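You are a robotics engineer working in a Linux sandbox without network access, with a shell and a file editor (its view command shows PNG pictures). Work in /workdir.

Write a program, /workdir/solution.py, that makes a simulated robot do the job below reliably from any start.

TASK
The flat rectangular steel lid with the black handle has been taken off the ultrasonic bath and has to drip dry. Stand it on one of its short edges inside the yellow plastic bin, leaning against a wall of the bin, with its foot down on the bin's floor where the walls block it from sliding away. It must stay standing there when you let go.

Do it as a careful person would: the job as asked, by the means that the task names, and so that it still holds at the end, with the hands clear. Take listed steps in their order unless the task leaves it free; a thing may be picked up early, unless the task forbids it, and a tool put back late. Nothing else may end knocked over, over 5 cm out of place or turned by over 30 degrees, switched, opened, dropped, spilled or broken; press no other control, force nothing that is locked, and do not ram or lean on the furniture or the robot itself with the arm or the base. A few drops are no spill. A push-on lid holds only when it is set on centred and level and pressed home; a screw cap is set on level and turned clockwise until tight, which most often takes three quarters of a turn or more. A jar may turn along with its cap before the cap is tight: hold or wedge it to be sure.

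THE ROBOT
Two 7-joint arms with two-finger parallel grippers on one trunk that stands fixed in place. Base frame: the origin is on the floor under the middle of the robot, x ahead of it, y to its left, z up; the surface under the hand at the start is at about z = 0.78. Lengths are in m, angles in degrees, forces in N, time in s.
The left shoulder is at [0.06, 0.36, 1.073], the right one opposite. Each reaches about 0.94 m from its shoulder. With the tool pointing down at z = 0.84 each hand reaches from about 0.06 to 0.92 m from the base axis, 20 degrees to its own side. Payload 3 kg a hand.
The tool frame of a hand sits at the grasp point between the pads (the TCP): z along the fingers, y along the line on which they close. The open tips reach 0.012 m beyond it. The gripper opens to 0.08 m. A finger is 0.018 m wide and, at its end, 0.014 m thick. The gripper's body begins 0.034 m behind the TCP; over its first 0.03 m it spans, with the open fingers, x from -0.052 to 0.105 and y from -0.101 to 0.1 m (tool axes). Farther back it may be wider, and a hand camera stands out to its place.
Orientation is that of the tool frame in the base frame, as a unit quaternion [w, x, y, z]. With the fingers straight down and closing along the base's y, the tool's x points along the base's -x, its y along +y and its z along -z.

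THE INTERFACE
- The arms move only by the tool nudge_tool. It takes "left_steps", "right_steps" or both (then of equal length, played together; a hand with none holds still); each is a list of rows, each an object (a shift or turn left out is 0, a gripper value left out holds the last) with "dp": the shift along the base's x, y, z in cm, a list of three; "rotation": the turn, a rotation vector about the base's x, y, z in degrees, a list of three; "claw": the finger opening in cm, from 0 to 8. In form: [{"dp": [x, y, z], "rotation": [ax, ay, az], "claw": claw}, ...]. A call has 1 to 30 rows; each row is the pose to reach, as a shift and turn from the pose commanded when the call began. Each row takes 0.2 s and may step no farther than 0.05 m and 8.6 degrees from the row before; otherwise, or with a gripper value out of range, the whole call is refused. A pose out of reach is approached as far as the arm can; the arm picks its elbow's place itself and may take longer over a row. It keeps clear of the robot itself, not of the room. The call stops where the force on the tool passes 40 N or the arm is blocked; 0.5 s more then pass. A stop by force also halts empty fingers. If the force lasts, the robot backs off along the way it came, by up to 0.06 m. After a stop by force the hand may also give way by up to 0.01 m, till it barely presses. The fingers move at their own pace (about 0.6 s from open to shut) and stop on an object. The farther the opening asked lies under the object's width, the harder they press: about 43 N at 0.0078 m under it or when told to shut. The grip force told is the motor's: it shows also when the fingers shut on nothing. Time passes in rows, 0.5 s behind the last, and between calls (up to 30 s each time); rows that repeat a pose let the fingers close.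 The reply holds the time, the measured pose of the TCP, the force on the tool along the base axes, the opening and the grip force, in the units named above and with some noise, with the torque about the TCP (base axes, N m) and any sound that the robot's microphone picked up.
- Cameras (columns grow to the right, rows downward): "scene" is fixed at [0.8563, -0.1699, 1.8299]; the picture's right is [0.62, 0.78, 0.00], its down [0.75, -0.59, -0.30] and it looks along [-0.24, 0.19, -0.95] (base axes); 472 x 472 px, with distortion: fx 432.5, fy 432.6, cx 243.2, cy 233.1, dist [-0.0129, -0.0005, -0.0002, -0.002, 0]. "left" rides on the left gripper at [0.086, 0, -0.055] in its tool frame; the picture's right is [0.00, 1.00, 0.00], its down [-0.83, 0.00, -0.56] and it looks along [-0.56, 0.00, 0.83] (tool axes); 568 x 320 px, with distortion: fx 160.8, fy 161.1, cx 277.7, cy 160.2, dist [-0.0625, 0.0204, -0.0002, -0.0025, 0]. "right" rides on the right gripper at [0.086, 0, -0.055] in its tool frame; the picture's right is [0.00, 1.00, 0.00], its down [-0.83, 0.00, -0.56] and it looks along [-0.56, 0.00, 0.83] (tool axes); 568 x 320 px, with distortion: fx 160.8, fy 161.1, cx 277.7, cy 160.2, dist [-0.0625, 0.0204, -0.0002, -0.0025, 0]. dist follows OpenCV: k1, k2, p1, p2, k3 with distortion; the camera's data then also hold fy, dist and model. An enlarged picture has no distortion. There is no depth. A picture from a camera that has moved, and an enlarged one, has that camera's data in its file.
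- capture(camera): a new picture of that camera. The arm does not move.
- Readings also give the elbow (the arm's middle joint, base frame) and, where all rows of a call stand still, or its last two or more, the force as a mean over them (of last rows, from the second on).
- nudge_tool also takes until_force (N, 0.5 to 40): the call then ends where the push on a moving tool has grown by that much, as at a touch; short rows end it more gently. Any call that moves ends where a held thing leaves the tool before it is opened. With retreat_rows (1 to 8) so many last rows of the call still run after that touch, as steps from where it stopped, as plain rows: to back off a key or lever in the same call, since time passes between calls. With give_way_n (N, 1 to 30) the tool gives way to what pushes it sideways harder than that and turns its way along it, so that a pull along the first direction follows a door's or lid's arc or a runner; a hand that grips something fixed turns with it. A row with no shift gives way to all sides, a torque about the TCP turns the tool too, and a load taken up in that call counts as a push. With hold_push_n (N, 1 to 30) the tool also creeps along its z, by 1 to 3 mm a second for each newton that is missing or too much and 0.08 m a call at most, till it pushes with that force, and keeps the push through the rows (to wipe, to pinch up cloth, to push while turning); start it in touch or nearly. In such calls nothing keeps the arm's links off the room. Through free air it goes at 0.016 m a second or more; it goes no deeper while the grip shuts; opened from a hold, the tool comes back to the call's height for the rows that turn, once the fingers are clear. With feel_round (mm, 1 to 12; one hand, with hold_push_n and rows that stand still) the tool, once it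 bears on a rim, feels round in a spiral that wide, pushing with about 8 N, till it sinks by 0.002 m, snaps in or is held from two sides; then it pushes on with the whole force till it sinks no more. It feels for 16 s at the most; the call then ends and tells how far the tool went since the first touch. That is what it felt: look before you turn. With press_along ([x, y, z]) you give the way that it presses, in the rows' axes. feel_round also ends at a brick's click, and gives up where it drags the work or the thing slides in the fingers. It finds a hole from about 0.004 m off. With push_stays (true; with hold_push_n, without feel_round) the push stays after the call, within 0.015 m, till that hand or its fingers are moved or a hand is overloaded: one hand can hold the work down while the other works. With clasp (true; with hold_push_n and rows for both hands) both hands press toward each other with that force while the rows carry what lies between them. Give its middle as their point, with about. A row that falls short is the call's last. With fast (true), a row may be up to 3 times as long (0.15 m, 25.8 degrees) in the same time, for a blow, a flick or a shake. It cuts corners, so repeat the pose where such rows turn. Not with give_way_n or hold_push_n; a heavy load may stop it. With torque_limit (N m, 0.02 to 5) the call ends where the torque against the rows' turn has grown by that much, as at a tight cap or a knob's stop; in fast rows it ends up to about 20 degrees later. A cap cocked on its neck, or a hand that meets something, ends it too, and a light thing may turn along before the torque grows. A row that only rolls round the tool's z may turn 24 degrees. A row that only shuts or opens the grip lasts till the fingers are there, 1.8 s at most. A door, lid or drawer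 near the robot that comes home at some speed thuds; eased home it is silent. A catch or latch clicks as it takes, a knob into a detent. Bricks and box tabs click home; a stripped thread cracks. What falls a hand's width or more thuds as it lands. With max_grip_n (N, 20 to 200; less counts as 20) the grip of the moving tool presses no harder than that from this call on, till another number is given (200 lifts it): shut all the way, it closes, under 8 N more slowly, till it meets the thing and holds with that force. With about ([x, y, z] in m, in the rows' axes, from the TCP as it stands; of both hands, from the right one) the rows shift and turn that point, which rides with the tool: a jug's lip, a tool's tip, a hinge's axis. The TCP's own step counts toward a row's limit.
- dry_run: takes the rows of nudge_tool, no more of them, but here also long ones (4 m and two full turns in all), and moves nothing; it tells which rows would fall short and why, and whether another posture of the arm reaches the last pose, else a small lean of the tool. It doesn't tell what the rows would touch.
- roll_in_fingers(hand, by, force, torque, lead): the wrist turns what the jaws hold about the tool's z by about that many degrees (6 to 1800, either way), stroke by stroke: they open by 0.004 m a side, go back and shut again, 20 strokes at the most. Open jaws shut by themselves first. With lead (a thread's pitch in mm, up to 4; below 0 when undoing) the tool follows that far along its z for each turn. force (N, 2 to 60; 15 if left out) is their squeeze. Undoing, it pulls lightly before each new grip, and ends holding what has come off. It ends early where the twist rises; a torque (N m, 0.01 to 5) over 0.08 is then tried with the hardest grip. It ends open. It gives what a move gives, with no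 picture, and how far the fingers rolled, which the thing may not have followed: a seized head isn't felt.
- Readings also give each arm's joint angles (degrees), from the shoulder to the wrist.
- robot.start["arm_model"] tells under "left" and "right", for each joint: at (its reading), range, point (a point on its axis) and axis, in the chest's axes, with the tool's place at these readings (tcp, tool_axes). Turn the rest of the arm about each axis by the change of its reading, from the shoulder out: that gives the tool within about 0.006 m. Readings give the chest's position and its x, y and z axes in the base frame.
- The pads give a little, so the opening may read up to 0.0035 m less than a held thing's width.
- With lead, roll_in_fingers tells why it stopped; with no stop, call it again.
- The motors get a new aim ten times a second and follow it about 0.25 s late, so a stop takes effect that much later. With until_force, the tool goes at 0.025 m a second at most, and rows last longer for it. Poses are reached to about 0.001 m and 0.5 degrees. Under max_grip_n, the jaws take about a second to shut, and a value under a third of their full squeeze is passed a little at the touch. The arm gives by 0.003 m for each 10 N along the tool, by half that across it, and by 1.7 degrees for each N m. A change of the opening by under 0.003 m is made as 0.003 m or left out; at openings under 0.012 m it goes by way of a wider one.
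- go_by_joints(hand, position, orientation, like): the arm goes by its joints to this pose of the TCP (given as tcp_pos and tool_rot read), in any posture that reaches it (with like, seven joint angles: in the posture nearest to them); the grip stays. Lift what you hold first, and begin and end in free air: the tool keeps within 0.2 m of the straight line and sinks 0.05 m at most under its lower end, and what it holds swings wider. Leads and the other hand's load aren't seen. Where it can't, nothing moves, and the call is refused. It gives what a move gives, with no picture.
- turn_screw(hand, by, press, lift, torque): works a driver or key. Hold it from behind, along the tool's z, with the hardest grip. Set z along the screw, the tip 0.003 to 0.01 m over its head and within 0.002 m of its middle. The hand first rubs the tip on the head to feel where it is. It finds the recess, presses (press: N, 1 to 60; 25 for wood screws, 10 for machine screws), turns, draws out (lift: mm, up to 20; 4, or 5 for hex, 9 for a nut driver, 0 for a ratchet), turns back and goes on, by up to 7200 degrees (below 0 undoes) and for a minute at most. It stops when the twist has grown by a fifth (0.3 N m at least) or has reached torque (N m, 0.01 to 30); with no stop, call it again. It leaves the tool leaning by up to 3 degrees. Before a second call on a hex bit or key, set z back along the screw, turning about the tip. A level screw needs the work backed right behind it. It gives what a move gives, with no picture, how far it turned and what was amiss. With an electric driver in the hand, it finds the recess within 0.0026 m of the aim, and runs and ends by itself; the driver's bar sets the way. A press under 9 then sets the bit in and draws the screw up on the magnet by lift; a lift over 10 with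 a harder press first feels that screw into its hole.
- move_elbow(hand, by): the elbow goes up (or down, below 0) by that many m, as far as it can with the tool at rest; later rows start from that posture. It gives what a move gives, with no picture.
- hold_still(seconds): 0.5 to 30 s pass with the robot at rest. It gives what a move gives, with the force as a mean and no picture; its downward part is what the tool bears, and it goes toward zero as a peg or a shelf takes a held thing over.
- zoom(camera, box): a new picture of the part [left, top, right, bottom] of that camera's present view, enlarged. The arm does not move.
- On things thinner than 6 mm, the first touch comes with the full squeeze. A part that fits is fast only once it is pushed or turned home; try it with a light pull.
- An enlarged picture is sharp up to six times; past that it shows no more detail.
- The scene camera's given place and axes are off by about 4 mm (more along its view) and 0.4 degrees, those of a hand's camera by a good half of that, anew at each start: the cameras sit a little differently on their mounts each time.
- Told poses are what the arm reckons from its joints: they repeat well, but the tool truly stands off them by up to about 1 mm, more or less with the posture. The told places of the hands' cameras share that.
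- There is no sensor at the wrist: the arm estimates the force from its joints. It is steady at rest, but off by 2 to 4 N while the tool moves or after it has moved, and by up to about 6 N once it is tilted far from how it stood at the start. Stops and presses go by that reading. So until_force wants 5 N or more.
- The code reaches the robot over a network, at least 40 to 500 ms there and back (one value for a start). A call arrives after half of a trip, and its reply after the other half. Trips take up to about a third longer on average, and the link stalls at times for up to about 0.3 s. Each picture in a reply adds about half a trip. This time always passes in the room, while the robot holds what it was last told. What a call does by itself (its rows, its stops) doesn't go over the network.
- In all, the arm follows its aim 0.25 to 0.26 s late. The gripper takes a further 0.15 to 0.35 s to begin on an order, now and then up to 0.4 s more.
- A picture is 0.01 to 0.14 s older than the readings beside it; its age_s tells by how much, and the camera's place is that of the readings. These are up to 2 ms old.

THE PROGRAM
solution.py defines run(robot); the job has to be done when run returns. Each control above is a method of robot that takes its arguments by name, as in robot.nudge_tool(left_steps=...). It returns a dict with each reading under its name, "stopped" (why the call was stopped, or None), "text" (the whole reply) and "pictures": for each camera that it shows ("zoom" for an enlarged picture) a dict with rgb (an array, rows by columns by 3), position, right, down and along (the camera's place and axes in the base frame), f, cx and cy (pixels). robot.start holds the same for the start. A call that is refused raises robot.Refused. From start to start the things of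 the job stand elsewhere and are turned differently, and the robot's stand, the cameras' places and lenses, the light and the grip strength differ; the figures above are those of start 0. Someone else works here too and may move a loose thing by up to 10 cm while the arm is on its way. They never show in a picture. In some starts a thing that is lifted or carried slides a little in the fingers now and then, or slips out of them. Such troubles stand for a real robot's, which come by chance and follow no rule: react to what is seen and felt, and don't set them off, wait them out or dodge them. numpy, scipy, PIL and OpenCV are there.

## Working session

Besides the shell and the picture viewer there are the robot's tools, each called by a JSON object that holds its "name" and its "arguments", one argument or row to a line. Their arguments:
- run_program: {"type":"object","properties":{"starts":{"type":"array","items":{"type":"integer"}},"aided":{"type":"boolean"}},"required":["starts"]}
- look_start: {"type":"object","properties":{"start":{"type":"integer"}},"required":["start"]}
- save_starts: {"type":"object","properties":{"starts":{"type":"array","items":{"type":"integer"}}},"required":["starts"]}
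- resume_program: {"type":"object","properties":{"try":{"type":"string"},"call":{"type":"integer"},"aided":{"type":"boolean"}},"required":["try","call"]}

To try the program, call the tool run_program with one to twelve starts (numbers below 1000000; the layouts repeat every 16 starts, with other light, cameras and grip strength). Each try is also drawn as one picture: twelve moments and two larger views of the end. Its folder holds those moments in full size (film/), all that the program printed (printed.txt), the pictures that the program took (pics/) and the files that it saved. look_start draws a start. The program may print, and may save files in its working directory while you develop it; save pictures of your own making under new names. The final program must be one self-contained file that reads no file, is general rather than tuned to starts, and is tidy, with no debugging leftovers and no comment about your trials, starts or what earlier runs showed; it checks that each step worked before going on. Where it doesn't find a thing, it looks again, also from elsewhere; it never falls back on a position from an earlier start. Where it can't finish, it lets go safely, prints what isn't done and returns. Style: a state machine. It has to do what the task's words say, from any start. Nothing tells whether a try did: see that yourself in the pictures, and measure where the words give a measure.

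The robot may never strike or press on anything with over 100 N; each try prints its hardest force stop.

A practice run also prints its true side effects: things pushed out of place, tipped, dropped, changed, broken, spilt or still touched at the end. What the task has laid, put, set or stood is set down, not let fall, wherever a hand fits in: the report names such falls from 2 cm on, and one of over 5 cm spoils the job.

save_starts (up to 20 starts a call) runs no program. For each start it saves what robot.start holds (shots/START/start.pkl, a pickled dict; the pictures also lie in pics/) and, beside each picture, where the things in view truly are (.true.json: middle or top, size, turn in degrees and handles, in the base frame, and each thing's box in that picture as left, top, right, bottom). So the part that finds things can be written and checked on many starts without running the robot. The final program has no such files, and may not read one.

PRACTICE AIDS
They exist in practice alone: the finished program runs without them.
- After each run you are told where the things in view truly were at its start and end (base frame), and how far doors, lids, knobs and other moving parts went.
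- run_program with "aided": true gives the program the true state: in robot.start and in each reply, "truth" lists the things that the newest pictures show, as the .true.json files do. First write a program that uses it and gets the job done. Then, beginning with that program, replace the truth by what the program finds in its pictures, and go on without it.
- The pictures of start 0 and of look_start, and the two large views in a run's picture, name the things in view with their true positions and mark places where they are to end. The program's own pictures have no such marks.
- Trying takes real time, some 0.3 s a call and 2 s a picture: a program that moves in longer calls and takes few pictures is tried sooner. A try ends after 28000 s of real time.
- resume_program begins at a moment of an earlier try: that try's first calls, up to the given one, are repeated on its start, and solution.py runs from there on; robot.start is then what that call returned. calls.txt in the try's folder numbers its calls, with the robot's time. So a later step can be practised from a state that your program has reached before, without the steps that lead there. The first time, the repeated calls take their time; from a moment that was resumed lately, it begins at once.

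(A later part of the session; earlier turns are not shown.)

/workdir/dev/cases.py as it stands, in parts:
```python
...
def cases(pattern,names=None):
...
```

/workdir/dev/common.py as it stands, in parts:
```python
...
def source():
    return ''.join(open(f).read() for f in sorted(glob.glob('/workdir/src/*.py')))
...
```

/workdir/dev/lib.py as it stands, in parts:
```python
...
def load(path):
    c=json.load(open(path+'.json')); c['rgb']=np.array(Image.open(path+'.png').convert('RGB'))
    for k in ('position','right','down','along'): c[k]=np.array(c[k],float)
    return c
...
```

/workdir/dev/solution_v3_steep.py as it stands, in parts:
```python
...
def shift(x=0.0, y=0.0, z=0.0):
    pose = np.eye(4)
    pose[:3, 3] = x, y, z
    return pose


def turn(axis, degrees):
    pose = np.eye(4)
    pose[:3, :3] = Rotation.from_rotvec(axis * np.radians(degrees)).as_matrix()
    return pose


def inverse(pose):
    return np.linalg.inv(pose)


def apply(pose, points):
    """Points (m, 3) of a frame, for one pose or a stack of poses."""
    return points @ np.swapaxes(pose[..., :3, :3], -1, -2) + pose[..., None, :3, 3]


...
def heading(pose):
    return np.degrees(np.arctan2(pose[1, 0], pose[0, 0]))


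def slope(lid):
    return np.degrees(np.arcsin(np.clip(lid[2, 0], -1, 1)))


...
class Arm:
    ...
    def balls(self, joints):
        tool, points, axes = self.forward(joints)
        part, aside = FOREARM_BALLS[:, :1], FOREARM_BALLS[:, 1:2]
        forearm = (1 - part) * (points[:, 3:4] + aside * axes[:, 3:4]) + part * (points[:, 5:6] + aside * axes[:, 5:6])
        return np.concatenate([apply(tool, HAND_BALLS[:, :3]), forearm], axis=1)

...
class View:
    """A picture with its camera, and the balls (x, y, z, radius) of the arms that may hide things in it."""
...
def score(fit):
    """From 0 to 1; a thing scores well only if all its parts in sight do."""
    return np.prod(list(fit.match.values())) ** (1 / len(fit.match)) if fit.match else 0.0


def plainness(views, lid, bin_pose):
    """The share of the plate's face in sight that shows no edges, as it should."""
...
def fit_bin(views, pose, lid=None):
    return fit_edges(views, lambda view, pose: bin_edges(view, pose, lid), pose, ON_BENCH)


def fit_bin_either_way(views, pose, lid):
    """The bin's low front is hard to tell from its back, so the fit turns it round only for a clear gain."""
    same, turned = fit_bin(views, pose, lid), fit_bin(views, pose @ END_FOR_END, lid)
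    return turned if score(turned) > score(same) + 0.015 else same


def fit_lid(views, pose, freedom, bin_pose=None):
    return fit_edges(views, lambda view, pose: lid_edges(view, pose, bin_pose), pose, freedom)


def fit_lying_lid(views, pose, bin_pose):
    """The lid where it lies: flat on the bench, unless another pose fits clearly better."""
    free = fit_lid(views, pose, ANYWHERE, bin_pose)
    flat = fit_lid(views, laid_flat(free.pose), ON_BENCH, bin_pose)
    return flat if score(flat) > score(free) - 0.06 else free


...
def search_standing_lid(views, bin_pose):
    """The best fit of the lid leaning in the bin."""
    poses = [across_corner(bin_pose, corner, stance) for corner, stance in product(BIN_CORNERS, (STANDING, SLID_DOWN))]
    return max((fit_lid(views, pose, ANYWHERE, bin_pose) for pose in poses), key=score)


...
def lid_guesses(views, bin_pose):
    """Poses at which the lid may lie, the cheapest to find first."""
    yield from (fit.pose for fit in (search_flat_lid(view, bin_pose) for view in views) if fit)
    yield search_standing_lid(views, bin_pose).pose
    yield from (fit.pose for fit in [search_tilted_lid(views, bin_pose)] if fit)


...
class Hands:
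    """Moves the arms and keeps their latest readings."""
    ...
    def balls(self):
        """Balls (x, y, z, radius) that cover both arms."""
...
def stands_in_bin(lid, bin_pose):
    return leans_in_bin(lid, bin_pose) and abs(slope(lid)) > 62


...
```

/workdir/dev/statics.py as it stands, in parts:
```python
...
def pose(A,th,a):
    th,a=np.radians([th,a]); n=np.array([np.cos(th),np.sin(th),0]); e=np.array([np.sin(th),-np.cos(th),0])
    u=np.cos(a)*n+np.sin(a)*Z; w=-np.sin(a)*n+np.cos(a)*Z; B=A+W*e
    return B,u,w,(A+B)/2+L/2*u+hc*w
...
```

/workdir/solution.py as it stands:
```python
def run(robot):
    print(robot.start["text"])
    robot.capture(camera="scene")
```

```bash
cd /workdir && for d in runs/*/; do f=$d/out.txt; [ -f $f ] || f=$d/printed.txt; grep -H -E "Setback.*(left the tool|slipped)" $f 2>/dev/null | cut -c1-150; done; ls runs | wc -l
```

```text
runs/011_start24//out.txt:Setback in lift: the left hand did not arrive: stopped in row 6 (left hand): the held thing left the tool; the commanded pos
runs/011_start24//out.txt:Setback in carry: the right hand did not arrive: stopped in row 4 (right hand): the held thing left the tool; the commanded 
runs/011_start24//out.txt:Setback in lift: the left hand did not arrive: stopped in row 9 (left hand): the held thing left the tool; the commanded pos
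runs/011_start24//out.txt:Setback in carry: the lid has slipped out
runs/011_start27//out.txt:Setback in lift: the left hand did not arrive: stopped in row 5 (left hand): the held thing left the tool; the commanded pos
runs/011_start29//out.txt:Setback in lift: the left hand did not arrive: stopped in row 6 (left hand): the held thing left the tool; the commanded pos
runs/011_start29//out.txt:Setback in lift: the left hand did not arrive: stopped in row 5 (left hand): the held thing left the tool; the commanded pos
runs/012_start24//out.txt:Setback in lift: the left hand did not arrive: stopped in row 7 (left hand): the held thing left the tool; the commanded pos
runs/013_start29//out.txt:Setback in lift: the left hand did not arrive: stopped in row 11 (left hand): the held thing left the tool; the commanded po
runs/013_start34//out.txt:Setback in lift: the left hand did not arrive: stopped in row 6 (left hand): the held thing left the tool; the commanded pos
runs/013_start37//out.txt:Setback in lift: the left hand did not arrive: stopped in row 5 (left hand): the held thing left the tool; the commanded pos
runs/014_start0//out.txt:Setback in lift: the left hand did not arrive: stopped in row 5 (left hand): the held thing left the tool; the commanded pose
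runs/014_start1//out.txt:Setback in lift: the left hand did not arrive: stopped in row 6 (left hand): the held thing left the tool; the commanded pose
runs/014_start13//out.txt:Setback in lift: the left hand did not arrive: stopped in row 8 (left hand): the held thing left the tool; the commanded pos
runs/015_start8//out.txt:Setback in lift: the left hand did not arrive: stopped in row 5 (left hand): the held thing left the tool; the commanded pose
runs/015_start8//out.txt:Setback in lift: the left hand did not arrive: stopped in row 7 (left hand): the held thing left the tool; the commanded pose
runs/015_start8//out.txt:Setback in lift: the left hand did not arrive: stopped in row 5 (left hand): the held thing left the tool; the commanded pose
runs/016_start13//out.txt:Setback in hand_over: the left hand did not arrive: stopped (right hand): the held thing left the tool; the commanded pose i
runs/016_start13//out.txt:Setback in lift: the left hand did not arrive: stopped in row 6 (left hand): the held thing left the tool; the commanded pos
runs/016_start13//out.txt:Setback in lift: the left hand did not arrive: stopped in row 10 (left hand): the held thing left the tool; the commanded po
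runs/017_start59//out.txt:Setback in lift: the left hand did not arrive: stopped in row 6 (left hand): the held thing left the tool; the commanded pos
runs/018_start0//out.txt:Setback in lift: the left hand did not arrive: stopped in row 7 (left hand): the held thing left the tool; the commanded pose
runs/019_start1002//printed.txt:Setback in lift: the left hand did not arrive: stopped in row 6 (left hand): the held thing left the tool; the command
runs/019_start1003//printed.txt:Setback in lift: the left hand did not arrive: stopped in row 9 (left hand): the held thing left the tool; the command
runs/019_start1003//printed.txt:Setback in lift: the left hand did not arrive: stopped in row 5 (left hand): the held thing left the tool; the command
runs/019_start1009//printed.txt:Setback in lift: the left hand did not arrive: stopped in row 5 (left hand): the held thing left the tool; the command
runs/020_start1012//printed.txt:Setback in lift: the left hand did not arrive: stopped in row 30 (left hand): the held thing left the tool; the comman
runs/020_start1017//printed.txt:Setback in lift: the left hand did not arrive: stopped in row 6 (left hand): the held thing left the tool; the command
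runs/020_start1023//printed.txt:Setback in lift: the left hand did not arrive: stopped in row 7 (left hand): the held thing left the tool; the command
runs/021_start20480//printed.txt:Setback in lift: the left hand did not arrive: stopped in row 7 (left hand): the held thing left the tool; the comman
runs/021_start20480//printed.txt:Setback in lift: the left hand did not arrive: stopped in row 9 (left hand): the held thing left the tool; the comman
runs/021_start20480//printed.txt:Setback in lift: the left hand did not arrive: stopped in row 9 (left hand): the held thing left the tool; the comman
runs/021_start31745//printed.txt:Setback in lift: the left hand did not arrive: stopped in row 5 (left hand): the held thing left the tool; the comman
runs/021_start438491//printed.txt:Setback in lift: the left hand did not arrive: stopped in row 5 (left hand): the held thing left the tool; the comma
runs/021_start69636//printed.txt:Setback in lift: the left hand did not arrive: stopped in row 5 (left hand): the held thing left the tool; the comman
runs/023_start13//out.txt:Setback in lift: the left hand did not arrive: stopped in row 8 (left hand): the held thing left the tool; the commanded pos
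runs/027_start77//out.txt:Setback in lift: the left hand did not arrive: stopped in row 5 (left hand): the held thing left the tool; the commanded pos
runs/027_start77//out.txt:Setback in lift: the left hand did not arrive: stopped in row 5 (left hand): the held thing left the tool; the commanded pos
runs/027_start77//out.txt:Setback in lift: the left hand did not arrive: stopped in row 11 (left hand): the held thing left the tool; the commanded po
runs/027_start77//out.txt:Setback in carry: the right hand did not arrive: stopped in row 13 (right hand): the held thing left the tool; the commanded
runs/028_start76//out.txt:Setback in lift: the left hand did not arrive: stopped in row 6 (left hand): the held thing left the tool; the commanded pos
runs/028_start76//out.txt:Setback in lift: the left hand did not arrive: stopped in row 11 (left hand): the held thing left the tool; the commanded po
runs/029_start89//out.txt:Setback in lift: the left hand did not arrive: stopped in row 5 (left hand): the held thing left the tool; the commanded pos
runs/029_start89//out.txt:Setback in lift: the right hand did not arrive: stopped in row 5 (right hand): the held thing left the tool; the commanded p
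runs/030_start103//out.txt:Setback in lift: the left hand did not arrive: stopped in row 8 (left hand): the held thing left the tool; the commanded po
runs/030_start103//out.txt:Setback in lift: the left hand did not arrive: stopped in row 7 (left hand): the held thing left the tool; the commanded po
runs/031_start2007//printed.txt:Setback in lift: the left hand did not arrive: stopped in row 9 (left hand): the held thing left the tool; the command
runs/032_start112//out.txt:Setback in lift: the left hand did not arrive: stopped in row 7 (left hand): the held thing left the tool; the commanded po
runs/032_start123//out.txt:Setback in lift: the left hand did not arrive: stopped in row 7 (left hand): the held thing left the tool; the commanded po
runs/032_start126//out.txt:Setback in lift: the left hand did not arrive: stopped in row 5 (left hand): the held thing left the tool; the commanded po
runs/035_start2030//printed.txt:Setback in lift: the left hand did not arrive: stopped in row 11 (left hand): the held thing left the tool; the comman
runs/035_start2035//printed.txt:Setback in lift: the left hand did not arrive: stopped in row 5 (left hand): the held thing left the tool; the command
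runs/036_start2041//printed.txt:Setback in carry: the right hand did not arrive: stopped in row 11 (right hand): the held thing left the tool; the com
runs/036_start2045//printed.txt:Setback in lift: the left hand did not arrive: stopped in row 5 (left hand): the held thing left the tool; the command
runs/037_start2041//out.txt:Setback in lift: the left hand did not arrive: stopped in row 4 (left hand): the held thing left the tool; the commanded p
217
```

```bash
cd /workdir && python3 - <<'EOF'
import glob,re,numpy as np
for f in sorted(glob.glob('runs/0[1-3]*/out.txt')):
    st=None; out=[]
    for l in open(f):
        if l.startswith('STATE'): st=l.split()[1]
        m=re.search(r'slid \[([^\]]*)\] \[([^\]]*)\]',l)
        if m:
            a=np.array(m[1].split(),float); b=np.array(m[2].split(),float)
            if np.abs(a).max()>5 or np.abs(b).max()>4.5: out.append(f'{st}:{np.round(a).astype(int).tolist()}{np.round(b).astype(int).tolist()}')
    if out: print(f.split('/')[1],*out[:5])
EOF
```

```text
011_start26 hand_over:[13, 1, 4][-2, -10, 1] lower:[1, -1, 6][0, 0, -2]
011_start27 hand_over:[2, 0, 7][0, -2, 0]
011_start28 hand_over:[1, 0, 6][0, -3, -2] hand_over:[0, 1, 7][0, -4, -1] hand_over:[3, 0, 7][0, -4, -1]
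011_start29 hand_over:[2, 0, 7][-1, -1, 0]
012_start26 hand_over:[6, 0, 4][0, -2, 0]
013_start37 hand_over:[0, 1, 8][0, -7, 0] lower:[-3, 1, 7][-1, 0, -1]
013_start39 lower:[0, -1, 5][-1, 0, 0]
014_start0 hand_over:[4, 0, 4][2, 9, 0]
015_start12 lower:[-2, 0, 6][0, 0, 0]
015_start8 hand_over:[10, -1, 0][-2, -1, 0]
016_start15 hand_over:[2, 0, 6][0, -2, 0]
017_start53 lower:[-1, 0, 7][-1, 0, 0]
017_start57 hand_over:[-2, 0, 6][0, -6, 0]
017_start59 hand_over:[-2, 0, 6][1, 3, 0]
017_start60 lower:[-2, 1, 7][0, 1, 0]
022_start13 hand_over:[-5, 1, 0][-4, -2, 0]
022_start4 lower:[-3, 0, -8][-1, 1, 0] lower:[2, 0, 6][1, -1, 0]
023_start11 lower:[-5, 0, -2][0, 0, 0]
023_start13 hand_over:[-8, 0, 6][-4, -1, 0]
023_start2 lower:[4, 0, 6][0, 0, 0]
024_start65 hand_over:[-6, 0, 3][0, -1, 0]
024_start66 lower:[6, -1, 2][0, 1, 0]
024_start68 lower:[-1, 0, 8][0, -8, 1] lower:[0, -1, -5][0, 8, 0]
024_start70 touch_down:[-6, 1, -4][1, 0, 0]
027_start68 lower:[1, 0, 6][0, -1, 0]
027_start72 lower:[2, 0, 2][0, -27, 0]
027_start75 lower:[-3, -1, 6][0, 1, 0]
027_start79 hand_over:[0, 0, 1][0, -10, 0]
028_start78 hand_over:[0, -1, 2][0, 8, 0]
029_start86 hand_over:[2, 0, 10][0, 2, -1]
029_start89 hand_over:[-5, 0, -2][-3, -1, 0]
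029_start92 hand_over:[1, 0, 3][0, 5, 0] hand_over:[2, 1, 6][-1, -1, 1]
030_start101 lower:[0, -1, 10][0, 0, 0]
030_start107 lower:[2, 0, 6][1, -1, -1]
032_start123 hand_over:[5, 0, -2][0, 0, -1]
032_start126 hand_over:[1, 0, 6][0, 6, 0]
037_start2041 hand_over:[6, 0, 3][0, 1, 0]
```

```bash
cd /workdir && cp dev/solution_v3_steep.py solution.py && for d in 011_start24 016_start13 027_start77; do echo == $d; grep -E "^(Setback|Done|Not done)" runs/$d/out.txt | cut -c1-110; done; cut -c1-60 runs/036_start2040/calls.txt | sed -n 72,112p | tr '\n' ';'; ls runs/036_start2040/pics | grep png | sed -n 40,80p | tr '\n' ' '; cat dev/replay.py | head -60
```

```text
== 011_start24
Setback in lift: the left hand did not arrive: stopped in row 6 (left hand): the held thing left the tool; the
Setback in carry: the right hand did not arrive: stopped in row 4 (right hand): the held thing left the tool; 
Setback in lift: the left hand did not arrive: stopped in row 9 (left hand): the held thing left the tool; the
Setback in carry: the lid has slipped out
Setback in hand_over: the right hand did not arrive: out of reach
Setback in lower: the bin is no longer where it stood
Setback in put_back: the left hand did not arrive: stopped in row 18 (left hand): the arm was blocked; the com
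Not done: the lid does not stand in the bin.
== 016_start13
Setback in grasp: the lid is no longer where it lay
Setback in lift: the left hand did not arrive: out of reach
Setback in hand_over: the left hand did not arrive: stopped (right hand): the held thing left the tool; the co
Setback in lift: the left hand did not arrive: stopped in row 6 (left hand): the held thing left the tool; the
Setback in lift: the left hand did not arrive: stopped in row 10 (left hand): the held thing left the tool; th
Done: the lid stands in the bin.
== 027_start77
Setback in grasp: the lid is no longer where it lay
Setback in lift: the left hand did not arrive: stopped in row 5 (left hand): the held thing left the tool; the
Setback in lift: the left hand did not arrive: stopped in row 5 (left hand): the held thing left the tool; the
Setback in lift: the left hand did not arrive: stopped in row 11 (left hand): the held thing left the tool; th
Setback in carry: the right hand did not arrive: stopped in row 13 (right hand): the held thing left the tool;
Done: the lid leans in the bin, 13 degrees from upright.
72 97.6 s capture;73 100.4 s go_by_joints;74 102.0 s nudge_tool;75 103.4 s nudge_tool;76 104.7 s nudge_tool;77 106.1 s nudge_tool;78 107.6 s nudge_tool;79 109.4 s nudge_tool;80 110.7 s nudge_tool;81 113.5 s go_by_joints;82 116.1 s hold_still;83 116.1 s zoom;84 116.2 s zoom;85 116.3 s zoom;86 116.5 s capture;87 116.6 s capture;88 116.7 s capture;89 118.3 s zoom;90 118.4 s zoom;91 118.5 s zoom;92 124.7 s nudge_tool;93 126.6 s nudge_tool;94 126.7 s capture;95 126.8 s capture;96 126.9 s capture;97 128.8 s zoom;98 128.9 s zoom;99 129.0 s zoom;100 135.8 s go_by_joints;101 137.4 s go_by_joints;102 138.7 s nudge_tool;103 140.7 s nudge_tool;104 140.7 s capture;105 140.8 s capture;106 141.0 s capture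;107 142.9 s zoom;108 143.1 s zoom;109 143.2 s zoom;110 149.2 s hold_still;111 150.9 s nudge_tool;112 152.3 s go_by_joints;075_zoom.png 076_zoom.png 077_right.png 081_zoom.png 082_zoom.png 083_right.png 097_zoom.png 098_zoom.png 099_zoom.png 100_scene.png 101_left.png 102_right.png 103_zoom.png 104_zoom.png 105_zoom.png 109_scene.png 110_left.png 111_right.png 112_zoom.png 113_zoom.png 114_zoom.png 120_scene.png 121_left.png 122_right.png 123_zoom.png 124_zoom.png 125_zoom.png 132_scene.png 133_left.png 134_right.png 138_scene.png 139_left.png 140_right.png 146_scene.png 147_left.png 148_right.png 149_zoom.png 150_zoom.png 151_zoom.png 158_scene.png 159_left.png # replay a logged run with its own program, but the present harness (to get cases.pkl)
import sys,pickle,os,shutil
d=os.path.abspath(sys.argv[1]); src=open(d+'/solution.py').read().split('# ======== dev harness')[0]+open('/workdir/dev/harness.py').read()
L=pickle.load(open(d+'/log.pkl','rb'))
class R:
    start=L[0][2]; i=0
    class Refused(Exception): pass
    def __getattr__(s,n):
        def f(**k):
            R.i+=1; assert L[R.i][0]==n,(R.i,n,L[R.i][0]); return L[R.i][2]
        return f
os.makedirs('/tmp/rp%d'%os.getpid()); os.chdir('/tmp/rp%d'%os.getpid()); exec(src); run(R()); shutil.copy('cases.pkl',d); os.chdir('/'); shutil.rmtree('/tmp/rp%d'%os.getpid())
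```

```bash
cd /workdir && python3 -c "
from PIL import Image
d='runs/036_start2040/pics/'
names=['097_zoom','098_zoom','099_zoom','103_zoom','104_zoom','105_zoom','112_zoom','113_zoom','114_zoom','123_zoom','124_zoom','125_zoom']
W=Image.new('RGB',(1500,1000))
for i,n in enumerate(names):
    a=Image.open(d+n+'.png').convert('RGB'); a.thumbnail((370,330)); W.paste(a,((i//3)*375,(i%3)*333))
W.save('/tmp/m.png')
"; cat runs/036_start2040/pics/097_zoom.json; echo; sed -n '/STATE check/,$p' runs/037_start2040/out.txt | cut -c1-200
```

```text
{"position": [0.9426, 0.1165, 1.8338], "right": [-0.1778, 0.9841, 0.0], "down": [0.9323, 0.1684, -0.3201], "along": [-0.315, -0.0569, -0.9474], "f": 1329.1, "cx": 540.2, "cy": 52.8, "age_s": 0.046}
STATE check
  #67 hold_still t=91.1   
    #70 fit_lid slr 0.86 0.85/0.89/0.83 [0.808, -0.141, 0.909] hd 123 sl 78.9  
    #70 fit_bin slr 0.83 0.75/0.91 [0.827, -0.118, 0.78] hd -12 sl 0.0  
Done: the lid leans in the bin, 11 degrees from upright.
```

View /tmp/m.png

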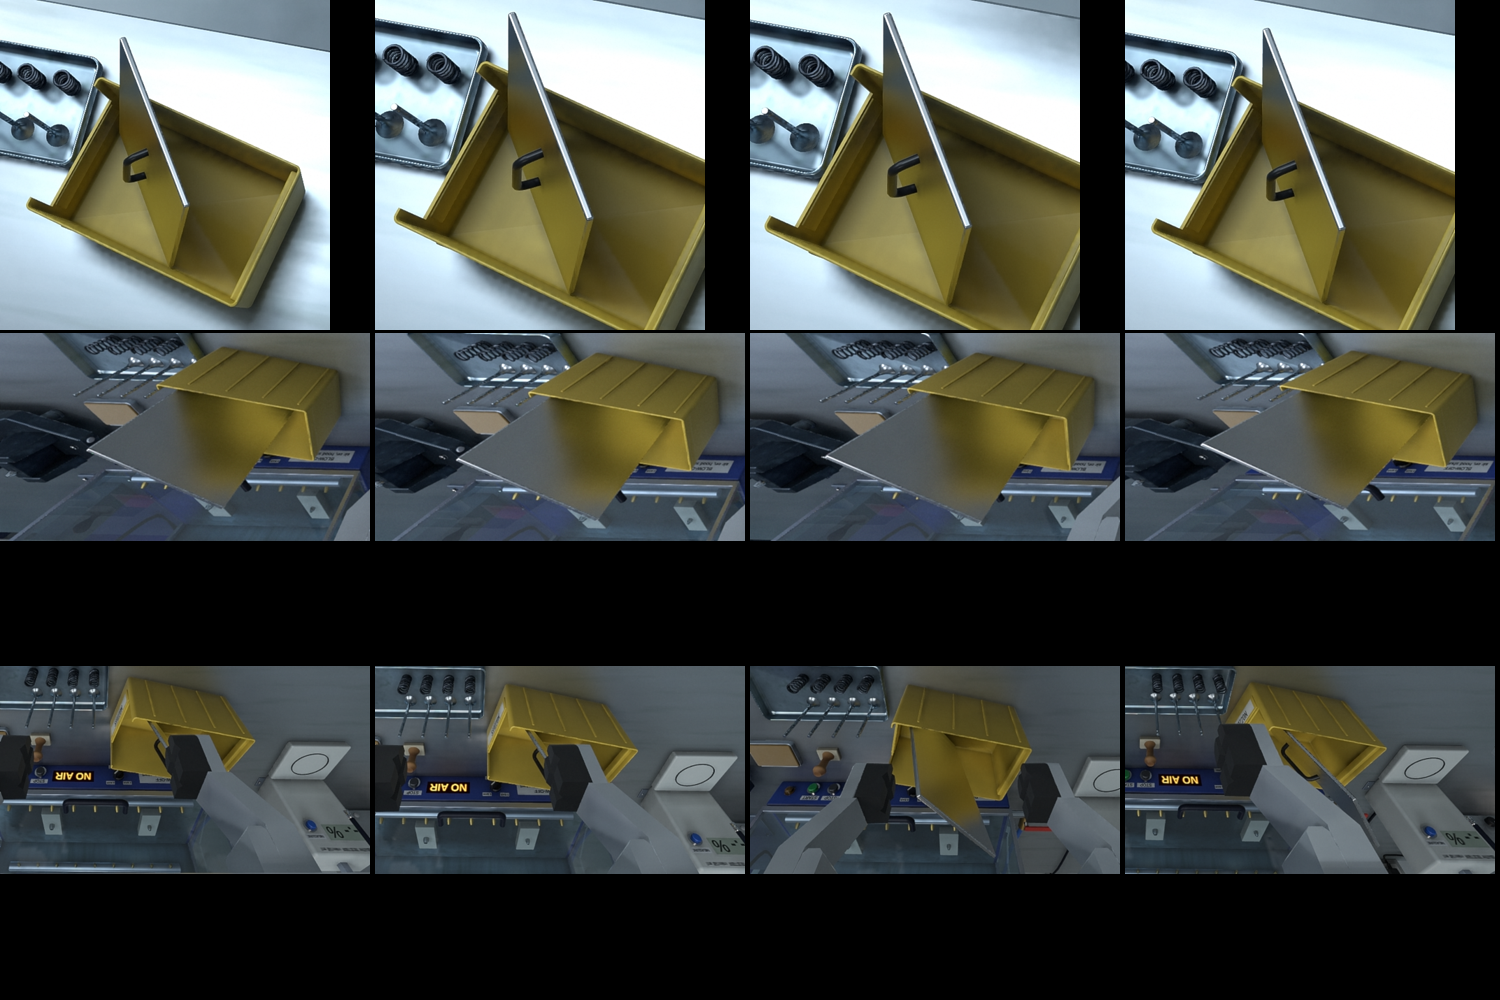

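```bash
cd /workdir && cat dev/common.py | head -50; cat dev/draw.py | head -40; grep -E "fit_|STATE" runs/037_start2040/out.txt | cut -c1-170 | tail -16
```

```text
import pickle, json, numpy as np, glob, os
def source():
    return ''.join(open(f).read() for f in sorted(glob.glob('/workdir/src/*.py')))
def start(i): return pickle.load(open(f'/workdir/shots/{i}/start.pkl','rb'))
def truth(i):
    T={}
    for c in ['scene','left','right']:
        for o in json.load(open(f'/workdir/shots/{i}/pics/000_{c}.true.json'))['things']: T[o['name']]=o
    return T
import sys,time; sys.path.insert(0,'/workdir/dev')
from t_vis import *
def overlay(pic,v,items,k=2,label=''):
    im=cv2.resize(np.ascontiguousarray(pic['rgb']),None,fx=k,fy=k,interpolation=cv2.INTER_CUBIC)
    for edges,col in items:
        for e in edges:
            for p in v.project(e.points): cv2.circle(im,tuple(int(round(((c+.5)*k-.5)*16)) for c in p),20,col,-1,cv2.LINE_AA,4)
    cv2.putText(im,label,(4,16),0,.5,(255,255,0),1)
    return im
def sheet(tiles,n,name='z'):
    h=max(t.shape[0] for t in tiles); w=max(t.shape[1] for t in tiles)
    tiles=[np.pad(t,((0,h-t.shape[0]),(0,w-t.shape[1]),(0,0))) for t in tiles]
    while len(tiles)%n: tiles.append(tiles[0]*0)
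    Image.fromarray(np.vstack([np.hstack(tiles[k:k+n]) for k in range(0,len(tiles),n)])).save(f'/workdir/pics/{name}.png')
if __name__=='__main__':
  tiles=[]
  for a in sys.argv[1:]:
    n,tag,cam=a.split(':'); d=glob.glob(f'runs/01*_start{n}')[0]
    s=start(int(n)%16); arms={h:Arm(s,h) for h in HANDS}
    for e in pickle.load(open(glob.glob(d+'/**/log.pkl',recursive=True)[0],'rb')):
        if (e['tag'],e['cam'])!=(tag,cam): continue
        T=e['T']; L=T['bath lid']; Bn=T['parts bin']
        b=shift(*Bn['centre'][:2],0.78)@turn(Z,Bn['yaw'])
        v=View(e['pic'],balls_of(arms,e['joints'])); flat=e['belief'] is None
        lid=shift(*L['centre'][:2],0.783)@turn(Z,L['yaw']) if flat else e['belief']
        l=fit_lid([v],lid,ON_BENCH if flat else ANYWHERE,b)
        tiles.append(overlay(e['pic'],v,[(lid_edges(v,lid,b)+bin_edges(v,b,lid),(0,255,0)),(lid_edges(v,l.pose,b),(255,0,0))],label=a,k=1.5))
  sheet(tiles,2)
    #44 fit_bin slr 0.88 0.85/0.91 [0.825, -0.115, 0.78] hd -10 sl -0.0  
    #44 fit_bin slr 0.77 0.65/0.91 [0.825, -0.111, 0.78] hd 170 sl 0.0  
    #48 fit_held_lid slr 0.83 0.88/0.77/0.83 [0.817, -0.12, 1.057] hd 140 sl 81.6 slid [ 1.1 -0.3  0.6] [-0.1 -0.3  0.3] 
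    #48 fit_bin slr 0.87 0.85/0.90 [0.825, -0.115, 0.78] hd -10 sl -0.0  
    #48 fit_bin slr 0.76 0.67/0.88 [0.825, -0.111, 0.78] hd 170 sl 0.0  
    #52 fit_held_lid slr 0.84 0.83/0.81/0.88 [0.816, -0.119, 0.929] hd 132 sl 81.8 slid [ 0.2 -0.1  0.7] [ 0.2  0.7 -0.5] 
    #52 fit_bin slr 0.82 0.76/0.90 [0.824, -0.115, 0.78] hd -10 sl 0.0  
    #52 fit_bin slr 0.73 0.59/0.91 [0.825, -0.112, 0.78] hd 170 sl -0.0  
STATE touch_down
    #57 fit_held_lid slr 0.80 0.78/0.82/0.82 [0.809, -0.15, 0.912] hd 127 sl 79.0 slid [ 0.8 -0.  -0.2] [-0.3 -0.9  0.1] 
    #57 fit_bin slr 0.82 0.78/0.86 [0.827, -0.12, 0.78] hd -12 sl 0.0  
    #57 fit_bin slr 0.65 0.51/0.81 [0.828, -0.114, 0.78] hd 168 sl -0.0  
STATE release
STATE check
    #70 fit_lid slr 0.86 0.85/0.89/0.83 [0.808, -0.141, 0.909] hd 123 sl 78.9  
    #70 fit_bin slr 0.83 0.75/0.91 [0.827, -0.118, 0.78] hd -12 sl 0.0  
```

```bash
cd /workdir && cat > dev/t_2040.py <<'EOF'
import sys; sys.path.insert(0,'/workdir/dev')
from common import *
from PIL import Image
exec(source())
L=pickle.load(open('/workdir/runs/037_start2040/log.pkl','rb'))
class R: start=L[0][2]
H=Hands(R); H.readings=[e[2] for e in L if 'clock' in e[2]][-1]; balls=H.balls()
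d='/workdir/runs/036_start2040/pics/'
def pic(n):
    p=json.load(open(d+n+'.json')); p['rgb']=np.array(Image.open(d+n+'.png').convert('RGB')); return p
M={'scene':Mount(np.zeros(3),0.004,0.007),'left':Mount(np.zeros(3),0.0018,0.005)}; M['right']=M['left']
def views(ns): return [View(c,pic(n),balls,M[c]) for c,n in zip(CAMERAS,ns)]
b=shift(0.83,-0.12,0.78)@turn(Z,-14)
lid=shift(0.809,-0.15,0.912)@turn(Z,127)@turn(Y,-79)
def show(t,f,V=None): print(t,f'{score(f):.2f}',{str(k):round(v,2) for k,v in f.match.items()},np.round(f.pose[:3,3],3),f'hd {heading(f.pose):.0f} sl {slope(f.pose):.1f}', V and f'plain {plainness(V,f.pose,b):.2f}')
if __name__=='__main__':
    V=views(['097_zoom','098_zoom','099_zoom'])
    f=fit_lid(V,lid,ANYWHERE,b); show('check',f,V); show('again',fit_lid(V,f.pose,ANYWHERE,b),V); show('bin',fit_bin(V,b,lid))
    print(stands_in_bin(f.pose,b), apply(inverse(b)@f.pose,LID_POINTS[:3]))
    W=views(['100_scene','101_left','102_right']); g=search_standing_lid(W,b); show('standing',g,W)
    r=fit_lying_lid(W,g.pose,b); show('rough',r,W)
    V=views(['103_zoom','104_zoom','105_zoom']); r=fit_lying_lid(V,r.pose,b); show('close',r,V); show('again',fit_lying_lid(V,r.pose,b),V)
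    for v in V: print(v.camera,plainness([v],r.pose,b))
EOF
python3 dev/t_2040.py
```

```text
check 0.56 {'ends': np.float64(0.66), 'handle': np.float64(0.35), 'sides': np.float64(0.74)} [ 0.81  -0.138  0.889] hd 109 sl 88.3 plain 0.79
again 0.60 {'ends': np.float64(0.77), 'handle': np.float64(0.47), 'sides': np.float64(0.6)} [ 0.813 -0.134  0.888] hd -177 sl 88.7 plain 0.74
bin 0.85 {'ends': np.float64(0.8), 'sides': np.float64(0.89)} [ 0.829 -0.118  0.78 ] hd -14 sl -0.0 None
False [[ 0.04417127  0.0358771  -0.02234687]
 [-0.0149328  -0.02380898 -0.02181739]
 [-0.07403687 -0.08349506 -0.02128791]]
standing 0.67 {'ends': np.float64(0.73), 'handle': np.float64(0.59), 'sides': np.float64(0.69)} [ 0.814 -0.138  0.903] hd 123 sl 81.7 plain 0.80
rough 0.79 {'ends': np.float64(0.8), 'handle': np.float64(0.87), 'sides': np.float64(0.72)} [ 0.811 -0.134  0.907] hd 118 sl 76.5 plain 0.87
close 0.86 {'ends': np.float64(0.85), 'handle': np.float64(0.88), 'sides': np.float64(0.85)} [ 0.812 -0.135  0.906] hd 124 sl 76.5 plain 0.86
again 0.84 {'ends': np.float64(0.85), 'handle': np.float64(0.89), 'sides': np.float64(0.78)} [ 0.812 -0.135  0.906] hd 123 sl 76.5 plain 0.85
scene 0.7951807228915663
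left 0.9433962264150944
right 0.8125
```

```bash
cd /workdir && cat > dev/t_2040b.py <<'EOF'
import sys; sys.path.insert(0,'/workdir/dev')
from t_2040 import *
import t_2040 as T
b0=b
for whole,close in ((['100_scene','101_left','102_right'],['103_zoom','104_zoom','105_zoom']),(['132_scene','133_left','134_right'],None)):
  for yaw in (-14,166):
    W=views(whole); f=fit_bin_either_way(W,shift(0.83,-0.12,0.78)@turn(Z,yaw),None); show('bin nolid',f); B=f.pose
    show(' same',fit_bin(W,shift(0.83,-0.12,0.78)@turn(Z,yaw)))
    for g in lid_guesses(W,B):
        r=fit_lying_lid(W,g,B); show(' rough',r); print('   plain',plainness(W,r.pose,B))
        if close and score(r)*plainness(W,r.pose,B)>LIKELY:
            V=views(close); c=fit_lying_lid(V,r.pose,B); show(' close',c); print('   plain',plainness(V,c.pose,B))
            show(' bin w lid',fit_bin_either_way(W,B,c.pose))
EOF
python3 dev/t_2040b.py 2>&1 | sed 's/np.float64//g'
```

```text
bin nolid 0.84 {'ends': (0.83), 'sides': (0.84)} [ 0.828 -0.119  0.78 ] hd -14 sl -0.0 None
 same 0.84 {'ends': (0.83), 'sides': (0.84)} [ 0.828 -0.119  0.78 ] hd -14 sl -0.0 None
 rough 0.72 {'handle': (0.69), 'ends': (0.72), 'sides': (0.74)} [ 0.799 -0.376  0.783] hd 95 sl 0.0 None
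   plain 0.5025380710659898
 rough 0.68 {'handle': (0.54), 'ends': (0.67), 'sides': (0.86)} [ 1.104 -0.177  0.783] hd 78 sl -0.0 None
   plain 0.47023809523809523
 rough 0.70 {'handle': (0.55), 'ends': (0.71), 'sides': (0.88)} [ 1.106 -0.113  0.783] hd 80 sl 0.0 None
   plain 0.4166666666666667
 rough 0.83 {'handle': (0.8), 'ends': (0.86), 'sides': (0.84)} [ 0.812 -0.135  0.908] hd 123 sl 75.9 None
   plain 0.8451612903225807
 close 0.85 {'handle': (0.89), 'ends': (0.86), 'sides': (0.8)} [ 0.812 -0.135  0.907] hd 124 sl 76.0 None
   plain 0.8571428571428571
 bin w lid 0.89 {'ends': (0.87), 'sides': (0.91)} [ 0.829 -0.119  0.78 ] hd -14 sl -0.0 None
 rough 0.78 {'sides': (0.65), 'ends': (0.81), 'handle': (0.89)} [ 0.783 -0.27   0.901] hd 79 sl 63.1 None
   plain 0.3463203463203463
bin nolid 0.84 {'ends': (0.83), 'sides': (0.84)} [ 0.828 -0.119  0.78 ] hd -14 sl -0.0 None
 same 0.76 {'ends': (0.68), 'sides': (0.84)} [ 0.829 -0.119  0.78 ] hd 166 sl 0.0 None
 rough 0.72 {'handle': (0.69), 'ends': (0.72), 'sides': (0.74)} [ 0.799 -0.376  0.783] hd 95 sl 0.0 None
   plain 0.5025380710659898
 rough 0.68 {'handle': (0.54), 'ends': (0.67), 'sides': (0.86)} [ 1.104 -0.177  0.783] hd 78 sl -0.0 None
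   plain 0.47023809523809523
 rough 0.70 {'handle': (0.55), 'ends': (0.71), 'sides': (0.88)} [ 1.106 -0.113  0.783] hd 80 sl 0.0 None
   plain 0.4166666666666667
 rough 0.83 {'handle': (0.8), 'ends': (0.86), 'sides': (0.84)} [ 0.812 -0.135  0.908] hd 123 sl 75.9 None
   plain 0.8451612903225807
 close 0.85 {'handle': (0.89), 'ends': (0.86), 'sides': (0.8)} [ 0.812 -0.135  0.907] hd 124 sl 76.0 None
   plain 0.8571428571428571
 bin w lid 0.89 {'ends': (0.87), 'sides': (0.91)} [ 0.829 -0.119  0.78 ] hd -14 sl -0.0 None
 rough 0.78 {'sides': (0.65), 'ends': (0.81), 'handle': (0.89)} [ 0.783 -0.27   0.901] hd 79 sl 63.1 None
   plain 0.3463203463203463
bin nolid 0.85 {'ends': (0.86), 'sides': (0.85)} [ 0.829 -0.118  0.78 ] hd -14 sl -0.0 None
 same 0.85 {'ends': (0.86), 'sides': (0.85)} [ 0.829 -0.118  0.78 ] hd -14 sl -0.0 None
 rough 0.75 {'handle': (0.75), 'ends': (0.75), 'sides': (0.76)} [ 0.801 -0.376  0.783] hd 92 sl 0.0 None
   plain 0.5051020408163265
 rough 0.51 {'handle': (0.43), 'ends': (0.47), 'sides': (0.67)} [ 1.008 -0.048  0.783] hd 84 sl 0.0 None
   plain 0.7022900763358778
 rough 0.60 {'handle': (0.45), 'ends': (0.59), 'sides': (0.83)} [ 1.091 -0.359  0.783] hd 85 sl -0.0 None
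   plain 0.6050955414012739
 rough 0.83 {'sides': (0.85), 'ends': (0.85), 'handle': (0.79)} [ 0.812 -0.135  0.907] hd 125 sl 76.9 None
   plain 0.8366013071895425
 rough 0.79 {'sides': (0.67), 'ends': (0.81), 'handle': (0.89)} [ 0.796 -0.275  0.887] hd 73 sl 66.0 None
   plain 0.38427947598253276
bin nolid 0.85 {'ends': (0.86), 'sides': (0.85)} [ 0.829 -0.118  0.78 ] hd -14 sl -0.0 None
 same 0.77 {'ends': (0.7), 'sides': (0.84)} [ 0.829 -0.118  0.78 ] hd 166 sl 0.0 None
 rough 0.75 {'handle': (0.75), 'ends': (0.75), 'sides': (0.76)} [ 0.801 -0.376  0.783] hd 92 sl 0.0 None
   plain 0.5051020408163265
 rough 0.51 {'handle': (0.43), 'ends': (0.47), 'sides': (0.67)} [ 1.008 -0.048  0.783] hd 84 sl 0.0 None
   plain 0.7022900763358778
 rough 0.60 {'handle': (0.45), 'ends': (0.59), 'sides': (0.83)} [ 1.091 -0.359  0.783] hd 85 sl -0.0 None
   plain 0.6050955414012739
 rough 0.83 {'sides': (0.85), 'ends': (0.85), 'handle': (0.79)} [ 0.812 -0.135  0.907] hd 125 sl 76.9 None
   plain 0.8366013071895425
 rough 0.79 {'sides': (0.67), 'ends': (0.81), 'handle': (0.89)} [ 0.796 -0.275  0.887] hd 73 sl 66.0 None
   plain 0.38427947598253276
```

```bash
cd /workdir && ls runs/036_start2040/pics | grep png | head -42 | tr '\n' ' '; cut -c1-60 runs/036_start2040/calls.txt | sed -n 1,72p | tr '\n' ';'; python3 - <<'EOF'
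import pickle
C=pickle.load(open('/workdir/runs/037_start2040/cases.pkl','rb'))
print()
print(C[-1]['views'][0][3])
EOF
```

```text
000_left.png 000_right.png 000_scene.png 003_scene.png 004_left.png 005_right.png 006_zoom.png 007_zoom.png 008_zoom.png 012_zoom.png 013_left.png 014_zoom.png 020_scene.png 021_left.png 022_right.png 023_zoom.png 024_zoom.png 025_zoom.png 029_zoom.png 030_left.png 031_zoom.png 035_zoom.png 036_left.png 037_zoom.png 043_zoom.png 044_left.png 045_zoom.png 048_zoom.png 049_left.png 050_zoom.png 060_scene.png 061_left.png 062_right.png 066_zoom.png 067_left.png 068_right.png 070_zoom.png 071_left.png 072_right.png 075_zoom.png 076_zoom.png 077_right.png 1 1.6 s go_by_joints;2 3.2 s go_by_joints;3 3.3 s capture;4 3.4 s capture;5 3.5 s capture;6 4.8 s zoom;7 4.9 s zoom;8 5.2 s zoom;9 14.8 s nudge_tool;10 17.4 s go_by_joints;11 17.4 s zoom;12 17.5 s capture;13 17.6 s zoom;14 19.4 s hold_still;15 21.4 s nudge_tool;16 23.4 s nudge_tool;17 25.4 s go_by_joints;18 25.5 s capture;19 25.6 s capture;20 25.7 s capture;21 26.5 s zoom;22 26.7 s zoom;23 26.8 s zoom;24 36.2 s nudge_tool;25 39.0 s go_by_joints;26 39.0 s zoom;27 39.1 s capture;28 39.2 s zoom;29 40.4 s nudge_tool;30 43.7 s nudge_tool;31 43.8 s zoom;32 43.9 s capture;33 44.0 s zoom;34 45.6 s nudge_tool;35 48.3 s nudge_tool;36 51.5 s nudge_tool;37 52.9 s nudge_tool;38 52.9 s zoom;39 53.0 s capture;40 53.1 s zoom;41 59.3 s go_by_joints;42 59.4 s zoom;43 59.5 s capture;44 59.6 s zoom;45 61.2 s nudge_tool;46 64.5 s nudge_tool;47 66.1 s nudge_tool;48 67.5 s nudge_tool;49 69.2 s nudge_tool;50 70.4 s nudge_tool;51 73.6 s go_by_joints;52 73.7 s capture;53 73.8 s capture;54 73.9 s capture;55 79.5 s nudge_tool;56 82.1 s go_by_joints;57 82.2 s zoom;58 82.3 s capture;59 82.4 s capture;60 83.9 s nudge_tool;61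 84.0 s zoom;62 84.1 s capture;63 84.2 s capture;64 90.5 s nudge_tool;65 90.6 s zoom;66 90.8 s zoom;67 90.9 s capture;68 94.3 s nudge_tool;69 97.3 s nudge_tool;70 97.3 s zoom;71 97.5 s zoom;72 97.6 s capture;
(array([ 0.00036073, -0.0012863 ,  0.00032894]), 0.0025, 0.002)
```

```bash
cd /workdir && cat > dev/t_2040c.py <<'EOF'
import sys; sys.path.insert(0,'/workdir/dev')
from t_2040 import *
for corr in ([0.0004,-0.0013,0.0003],[0.002,-0.003,0],[-0.002,0.001,0.002]):
    M['scene']=Mount(np.array(corr),0.0025,0.002); print(corr)
    W=views(['100_scene','101_left','102_right']); f=fit_bin_either_way(W,b,None); show('bin nolid',f); B=f.pose
    g=search_standing_lid(W,B); show(' standing',g)
    r=fit_lying_lid(W,g.pose,B); show(' rough',r); print('   plain',plainness(W,r.pose,B))
    V=views(['103_zoom','104_zoom','105_zoom']); c=fit_lying_lid(V,r.pose,B); show(' close',c); print('   plain',plainness(V,c.pose,B))
    show(' bin w lid',fit_bin_either_way(W,B,c.pose))
EOF
python3 dev/t_2040c.py 2>&1 | sed 's/np.float64//g'; for n in 103 112 123 149; do cat runs/036_start2040/pics/${n}_zoom.json; echo; done;  cut -c1-60 runs/036_start2040/calls.txt | sed -n 113,150p | tr '\n' ';'
```

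```text
[0.0004, -0.0013, 0.0003]
bin nolid 0.84 {'ends': (0.83), 'sides': (0.84)} [ 0.829 -0.12   0.78 ] hd -14 sl -0.0 None
 standing 0.77 {'ends': (0.83), 'sides': (0.65), 'handle': (0.84)} [ 0.808 -0.136  0.91 ] hd 121 sl 76.5 None
 rough 0.84 {'ends': (0.88), 'sides': (0.83), 'handle': (0.8)} [ 0.809 -0.137  0.91 ] hd 123 sl 75.9 None
   plain 0.8116883116883117
 close 0.85 {'ends': (0.84), 'sides': (0.8), 'handle': (0.89)} [ 0.809 -0.137  0.909] hd 123 sl 75.7 None
   plain 0.7857142857142857
 bin w lid 0.89 {'ends': (0.86), 'sides': (0.93)} [ 0.83 -0.12  0.78] hd -14 sl -0.0 None
[0.002, -0.003, 0]
bin nolid 0.83 {'ends': (0.82), 'sides': (0.84)} [ 0.83 -0.12  0.78] hd -14 sl -0.0 None
 standing 0.83 {'ends': (0.88), 'sides': (0.77), 'handle': (0.83)} [ 0.809 -0.137  0.909] hd 122 sl 76.9 None
 rough 0.85 {'ends': (0.88), 'sides': (0.83), 'handle': (0.85)} [ 0.81  -0.137  0.909] hd 123 sl 76.5 None
   plain 0.8169934640522876
 close 0.84 {'ends': (0.85), 'sides': (0.79), 'handle': (0.89)} [ 0.809 -0.137  0.908] hd 123 sl 76.8 None
   plain 0.7919463087248322
 bin w lid 0.89 {'ends': (0.85), 'sides': (0.93)} [ 0.83 -0.12  0.78] hd -14 sl -0.0 None
[-0.002, 0.001, 0.002]
bin nolid 0.84 {'ends': (0.84), 'sides': (0.84)} [ 0.828 -0.119  0.78 ] hd -14 sl -0.0 None
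 standing 0.61 {'ends': (0.72), 'sides': (0.61), 'handle': (0.51)} [ 0.809 -0.141  0.895] hd 113 sl 87.0 None
 rough 0.58 {'ends': (0.82), 'sides': (0.91), 'handle': (0.27)} [ 0.823 -0.142  0.783] hd -104 sl 0.0 None
   plain 0.3838383838383838
 close 0.37 {'ends': (0.66), 'sides': (0.73), 'handle': (0.11)} [ 0.823 -0.138  0.783] hd -104 sl -0.0 None
   plain 0.34375
 bin w lid 0.79 {'ends': (0.81), 'sides': (0.78)} [ 0.829 -0.121  0.78 ] hd -15 sl 0.0 None
{"position": [0.9426, 0.1165, 1.8338], "right": [-0.1778, 0.9841, 0.0], "down": [0.9323, 0.1684, -0.3201], "along": [-0.315, -0.0569, -0.9474], "f": 1626.2, "cx": 642.0, "cy": 17.2, "age_s": 0.063}
{"position": [0.9426, 0.1165, 1.8338], "right": [-0.1778, 0.9841, 0.0], "down": [0.9323, 0.1684, -0.3201], "along": [-0.315, -0.0569, -0.9474], "f": 1687.1, "cx": 658.9, "cy": 17.8, "age_s": 0.079}
{"position": [0.9426, 0.1165, 1.8338], "right": [-0.1778, 0.9841, 0.0], "down": [0.9323, 0.1684, -0.3201], "along": [-0.315, -0.0569, -0.9474], "f": 1581.4, "cx": 635.7, "cy": 39.8, "age_s": 0.049}
{"position": [0.9426, 0.1165, 1.8338], "right": [-0.1778, 0.9841, 0.0], "down": [0.9323, 0.1684, -0.3201], "along": [-0.315, -0.0569, -0.9474], "f": 1548.4, "cx": 619.2, "cy": 39.0, "age_s": 0.089}
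113 154.1 s nudge_tool;114 155.3 s go_by_joints;115 155.3 s capture;116 155.4 s capture;117 155.5 s capture;118 163.6 s nudge_tool;119 165.7 s nudge_tool;120 165.7 s capture;121 165.8 s capture;122 165.9 s capture;123 173.7 s go_by_joints;124 175.8 s go_by_joints;125 177.2 s nudge_tool;126 179.1 s nudge_tool;127 179.2 s capture;128 179.3 s capture;129 179.4 s capture;130 181.2 s zoom;131 181.3 s zoom;132 181.4 s zoom;133 187.9 s hold_still;134 189.6 s nudge_tool;135 191.0 s go_by_joints;136 193.5 s nudge_tool;137 194.8 s go_by_joints;138 194.9 s capture;139 195.0 s capture;140 195.1 s capture;141 196.7 s zoom;142 196.8 s zoom;143 197.0 s zoom;144 204.4 s nudge_tool;145 206.4 s nudge_tool;146 206.4 s capture;147 206.5 s capture;148 206.6 s capture;149 215.1 s go_by_joints;150 217.2 s go_by_joints;
```

```bash
cd /workdir && cat dev/cases.py | head -40; ls runs/0[23]*/cases.pkl | wc -l; ls -d runs/0[23]*/cases.pkl | sed 's/runs.//; s/_start.*//' | uniq -c | tr '\n' ' '; grep -n "def search_standing_lid" -B3 -A6 src/e_fit.py
```

```text
import sys; sys.path.insert(0,'/workdir/dev')
from draw import *
def cases(pattern,names=None):
    for d in sorted(glob.glob('/workdir/runs/'+pattern)):
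        if not os.path.exists(d+'/cases.pkl'): continue
        L=pickle.load(open(d+'/log.pkl','rb'))
        for c in pickle.load(open(d+'/cases.pkl','rb')):
            if names and c['name'] not in names: continue
            c['run']=d.split('/')[-1]; c['pics']=[next(iter(L[i][2]['pictures'].values())) if i else L[0][2]['pictures'][cam] for cam,i,_,_ in c['views']]
            c['zoom']=any(L[i][0]=='zoom' for _,i,_,_ in c['views'])
            c['V']=lambda c=c:[View(cam,p,b,Mount(*m)) for (cam,i,b,m),p in zip(c['views'],c['pics'])]
            yield c
def show(c,pose=None):
    t=[]
    for v,p in zip(c['V'](),c['pics']):
        P=c['pose'] if pose is None else pose
        E=bin_edges(v,P,c['args'][1] if len(c['args'])>1 else None) if c['name']=='fit_bin' else lid_edges(v,P,c['args'][-1])
        t.append(overlay(p,v,[(E,(255,0,0))],k=1.2,label=f"{c['run']} #{c['n']}"))
    return t
if __name__=='__main__':
    t=[]
    for a in sys.argv[1:]:
        r,n,name=a.split(':')
        c=[c for c in cases('*'+r) if c['n']==int(n) and name in c['name']][-1]; s=show(c); t+=s+[s[0]*0]*(3-len(s))
    sheet(t,3)
61
      4 022       4 023       8 024       8 027       8 028       4 029      12 030      10 032       1 033       2 037 349-    return max((fit_lid([view], poses[i], ON_BENCH, bin_pose) for i in best), key=score, default=None)
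350-
351-
352:def search_standing_lid(views, bin_pose):
353-    """The best fit of the lid leaning in the bin."""
354-    poses = [across_corner(bin_pose, corner, stance) for corner, stance in product(BIN_CORNERS, (STANDING, SLID_DOWN))]
355-    return max((fit_lid(views, pose, ANYWHERE, bin_pose) for pose in poses), key=score)
356-
357-
358-def search_tilted_lid(views, bin_pose):
```

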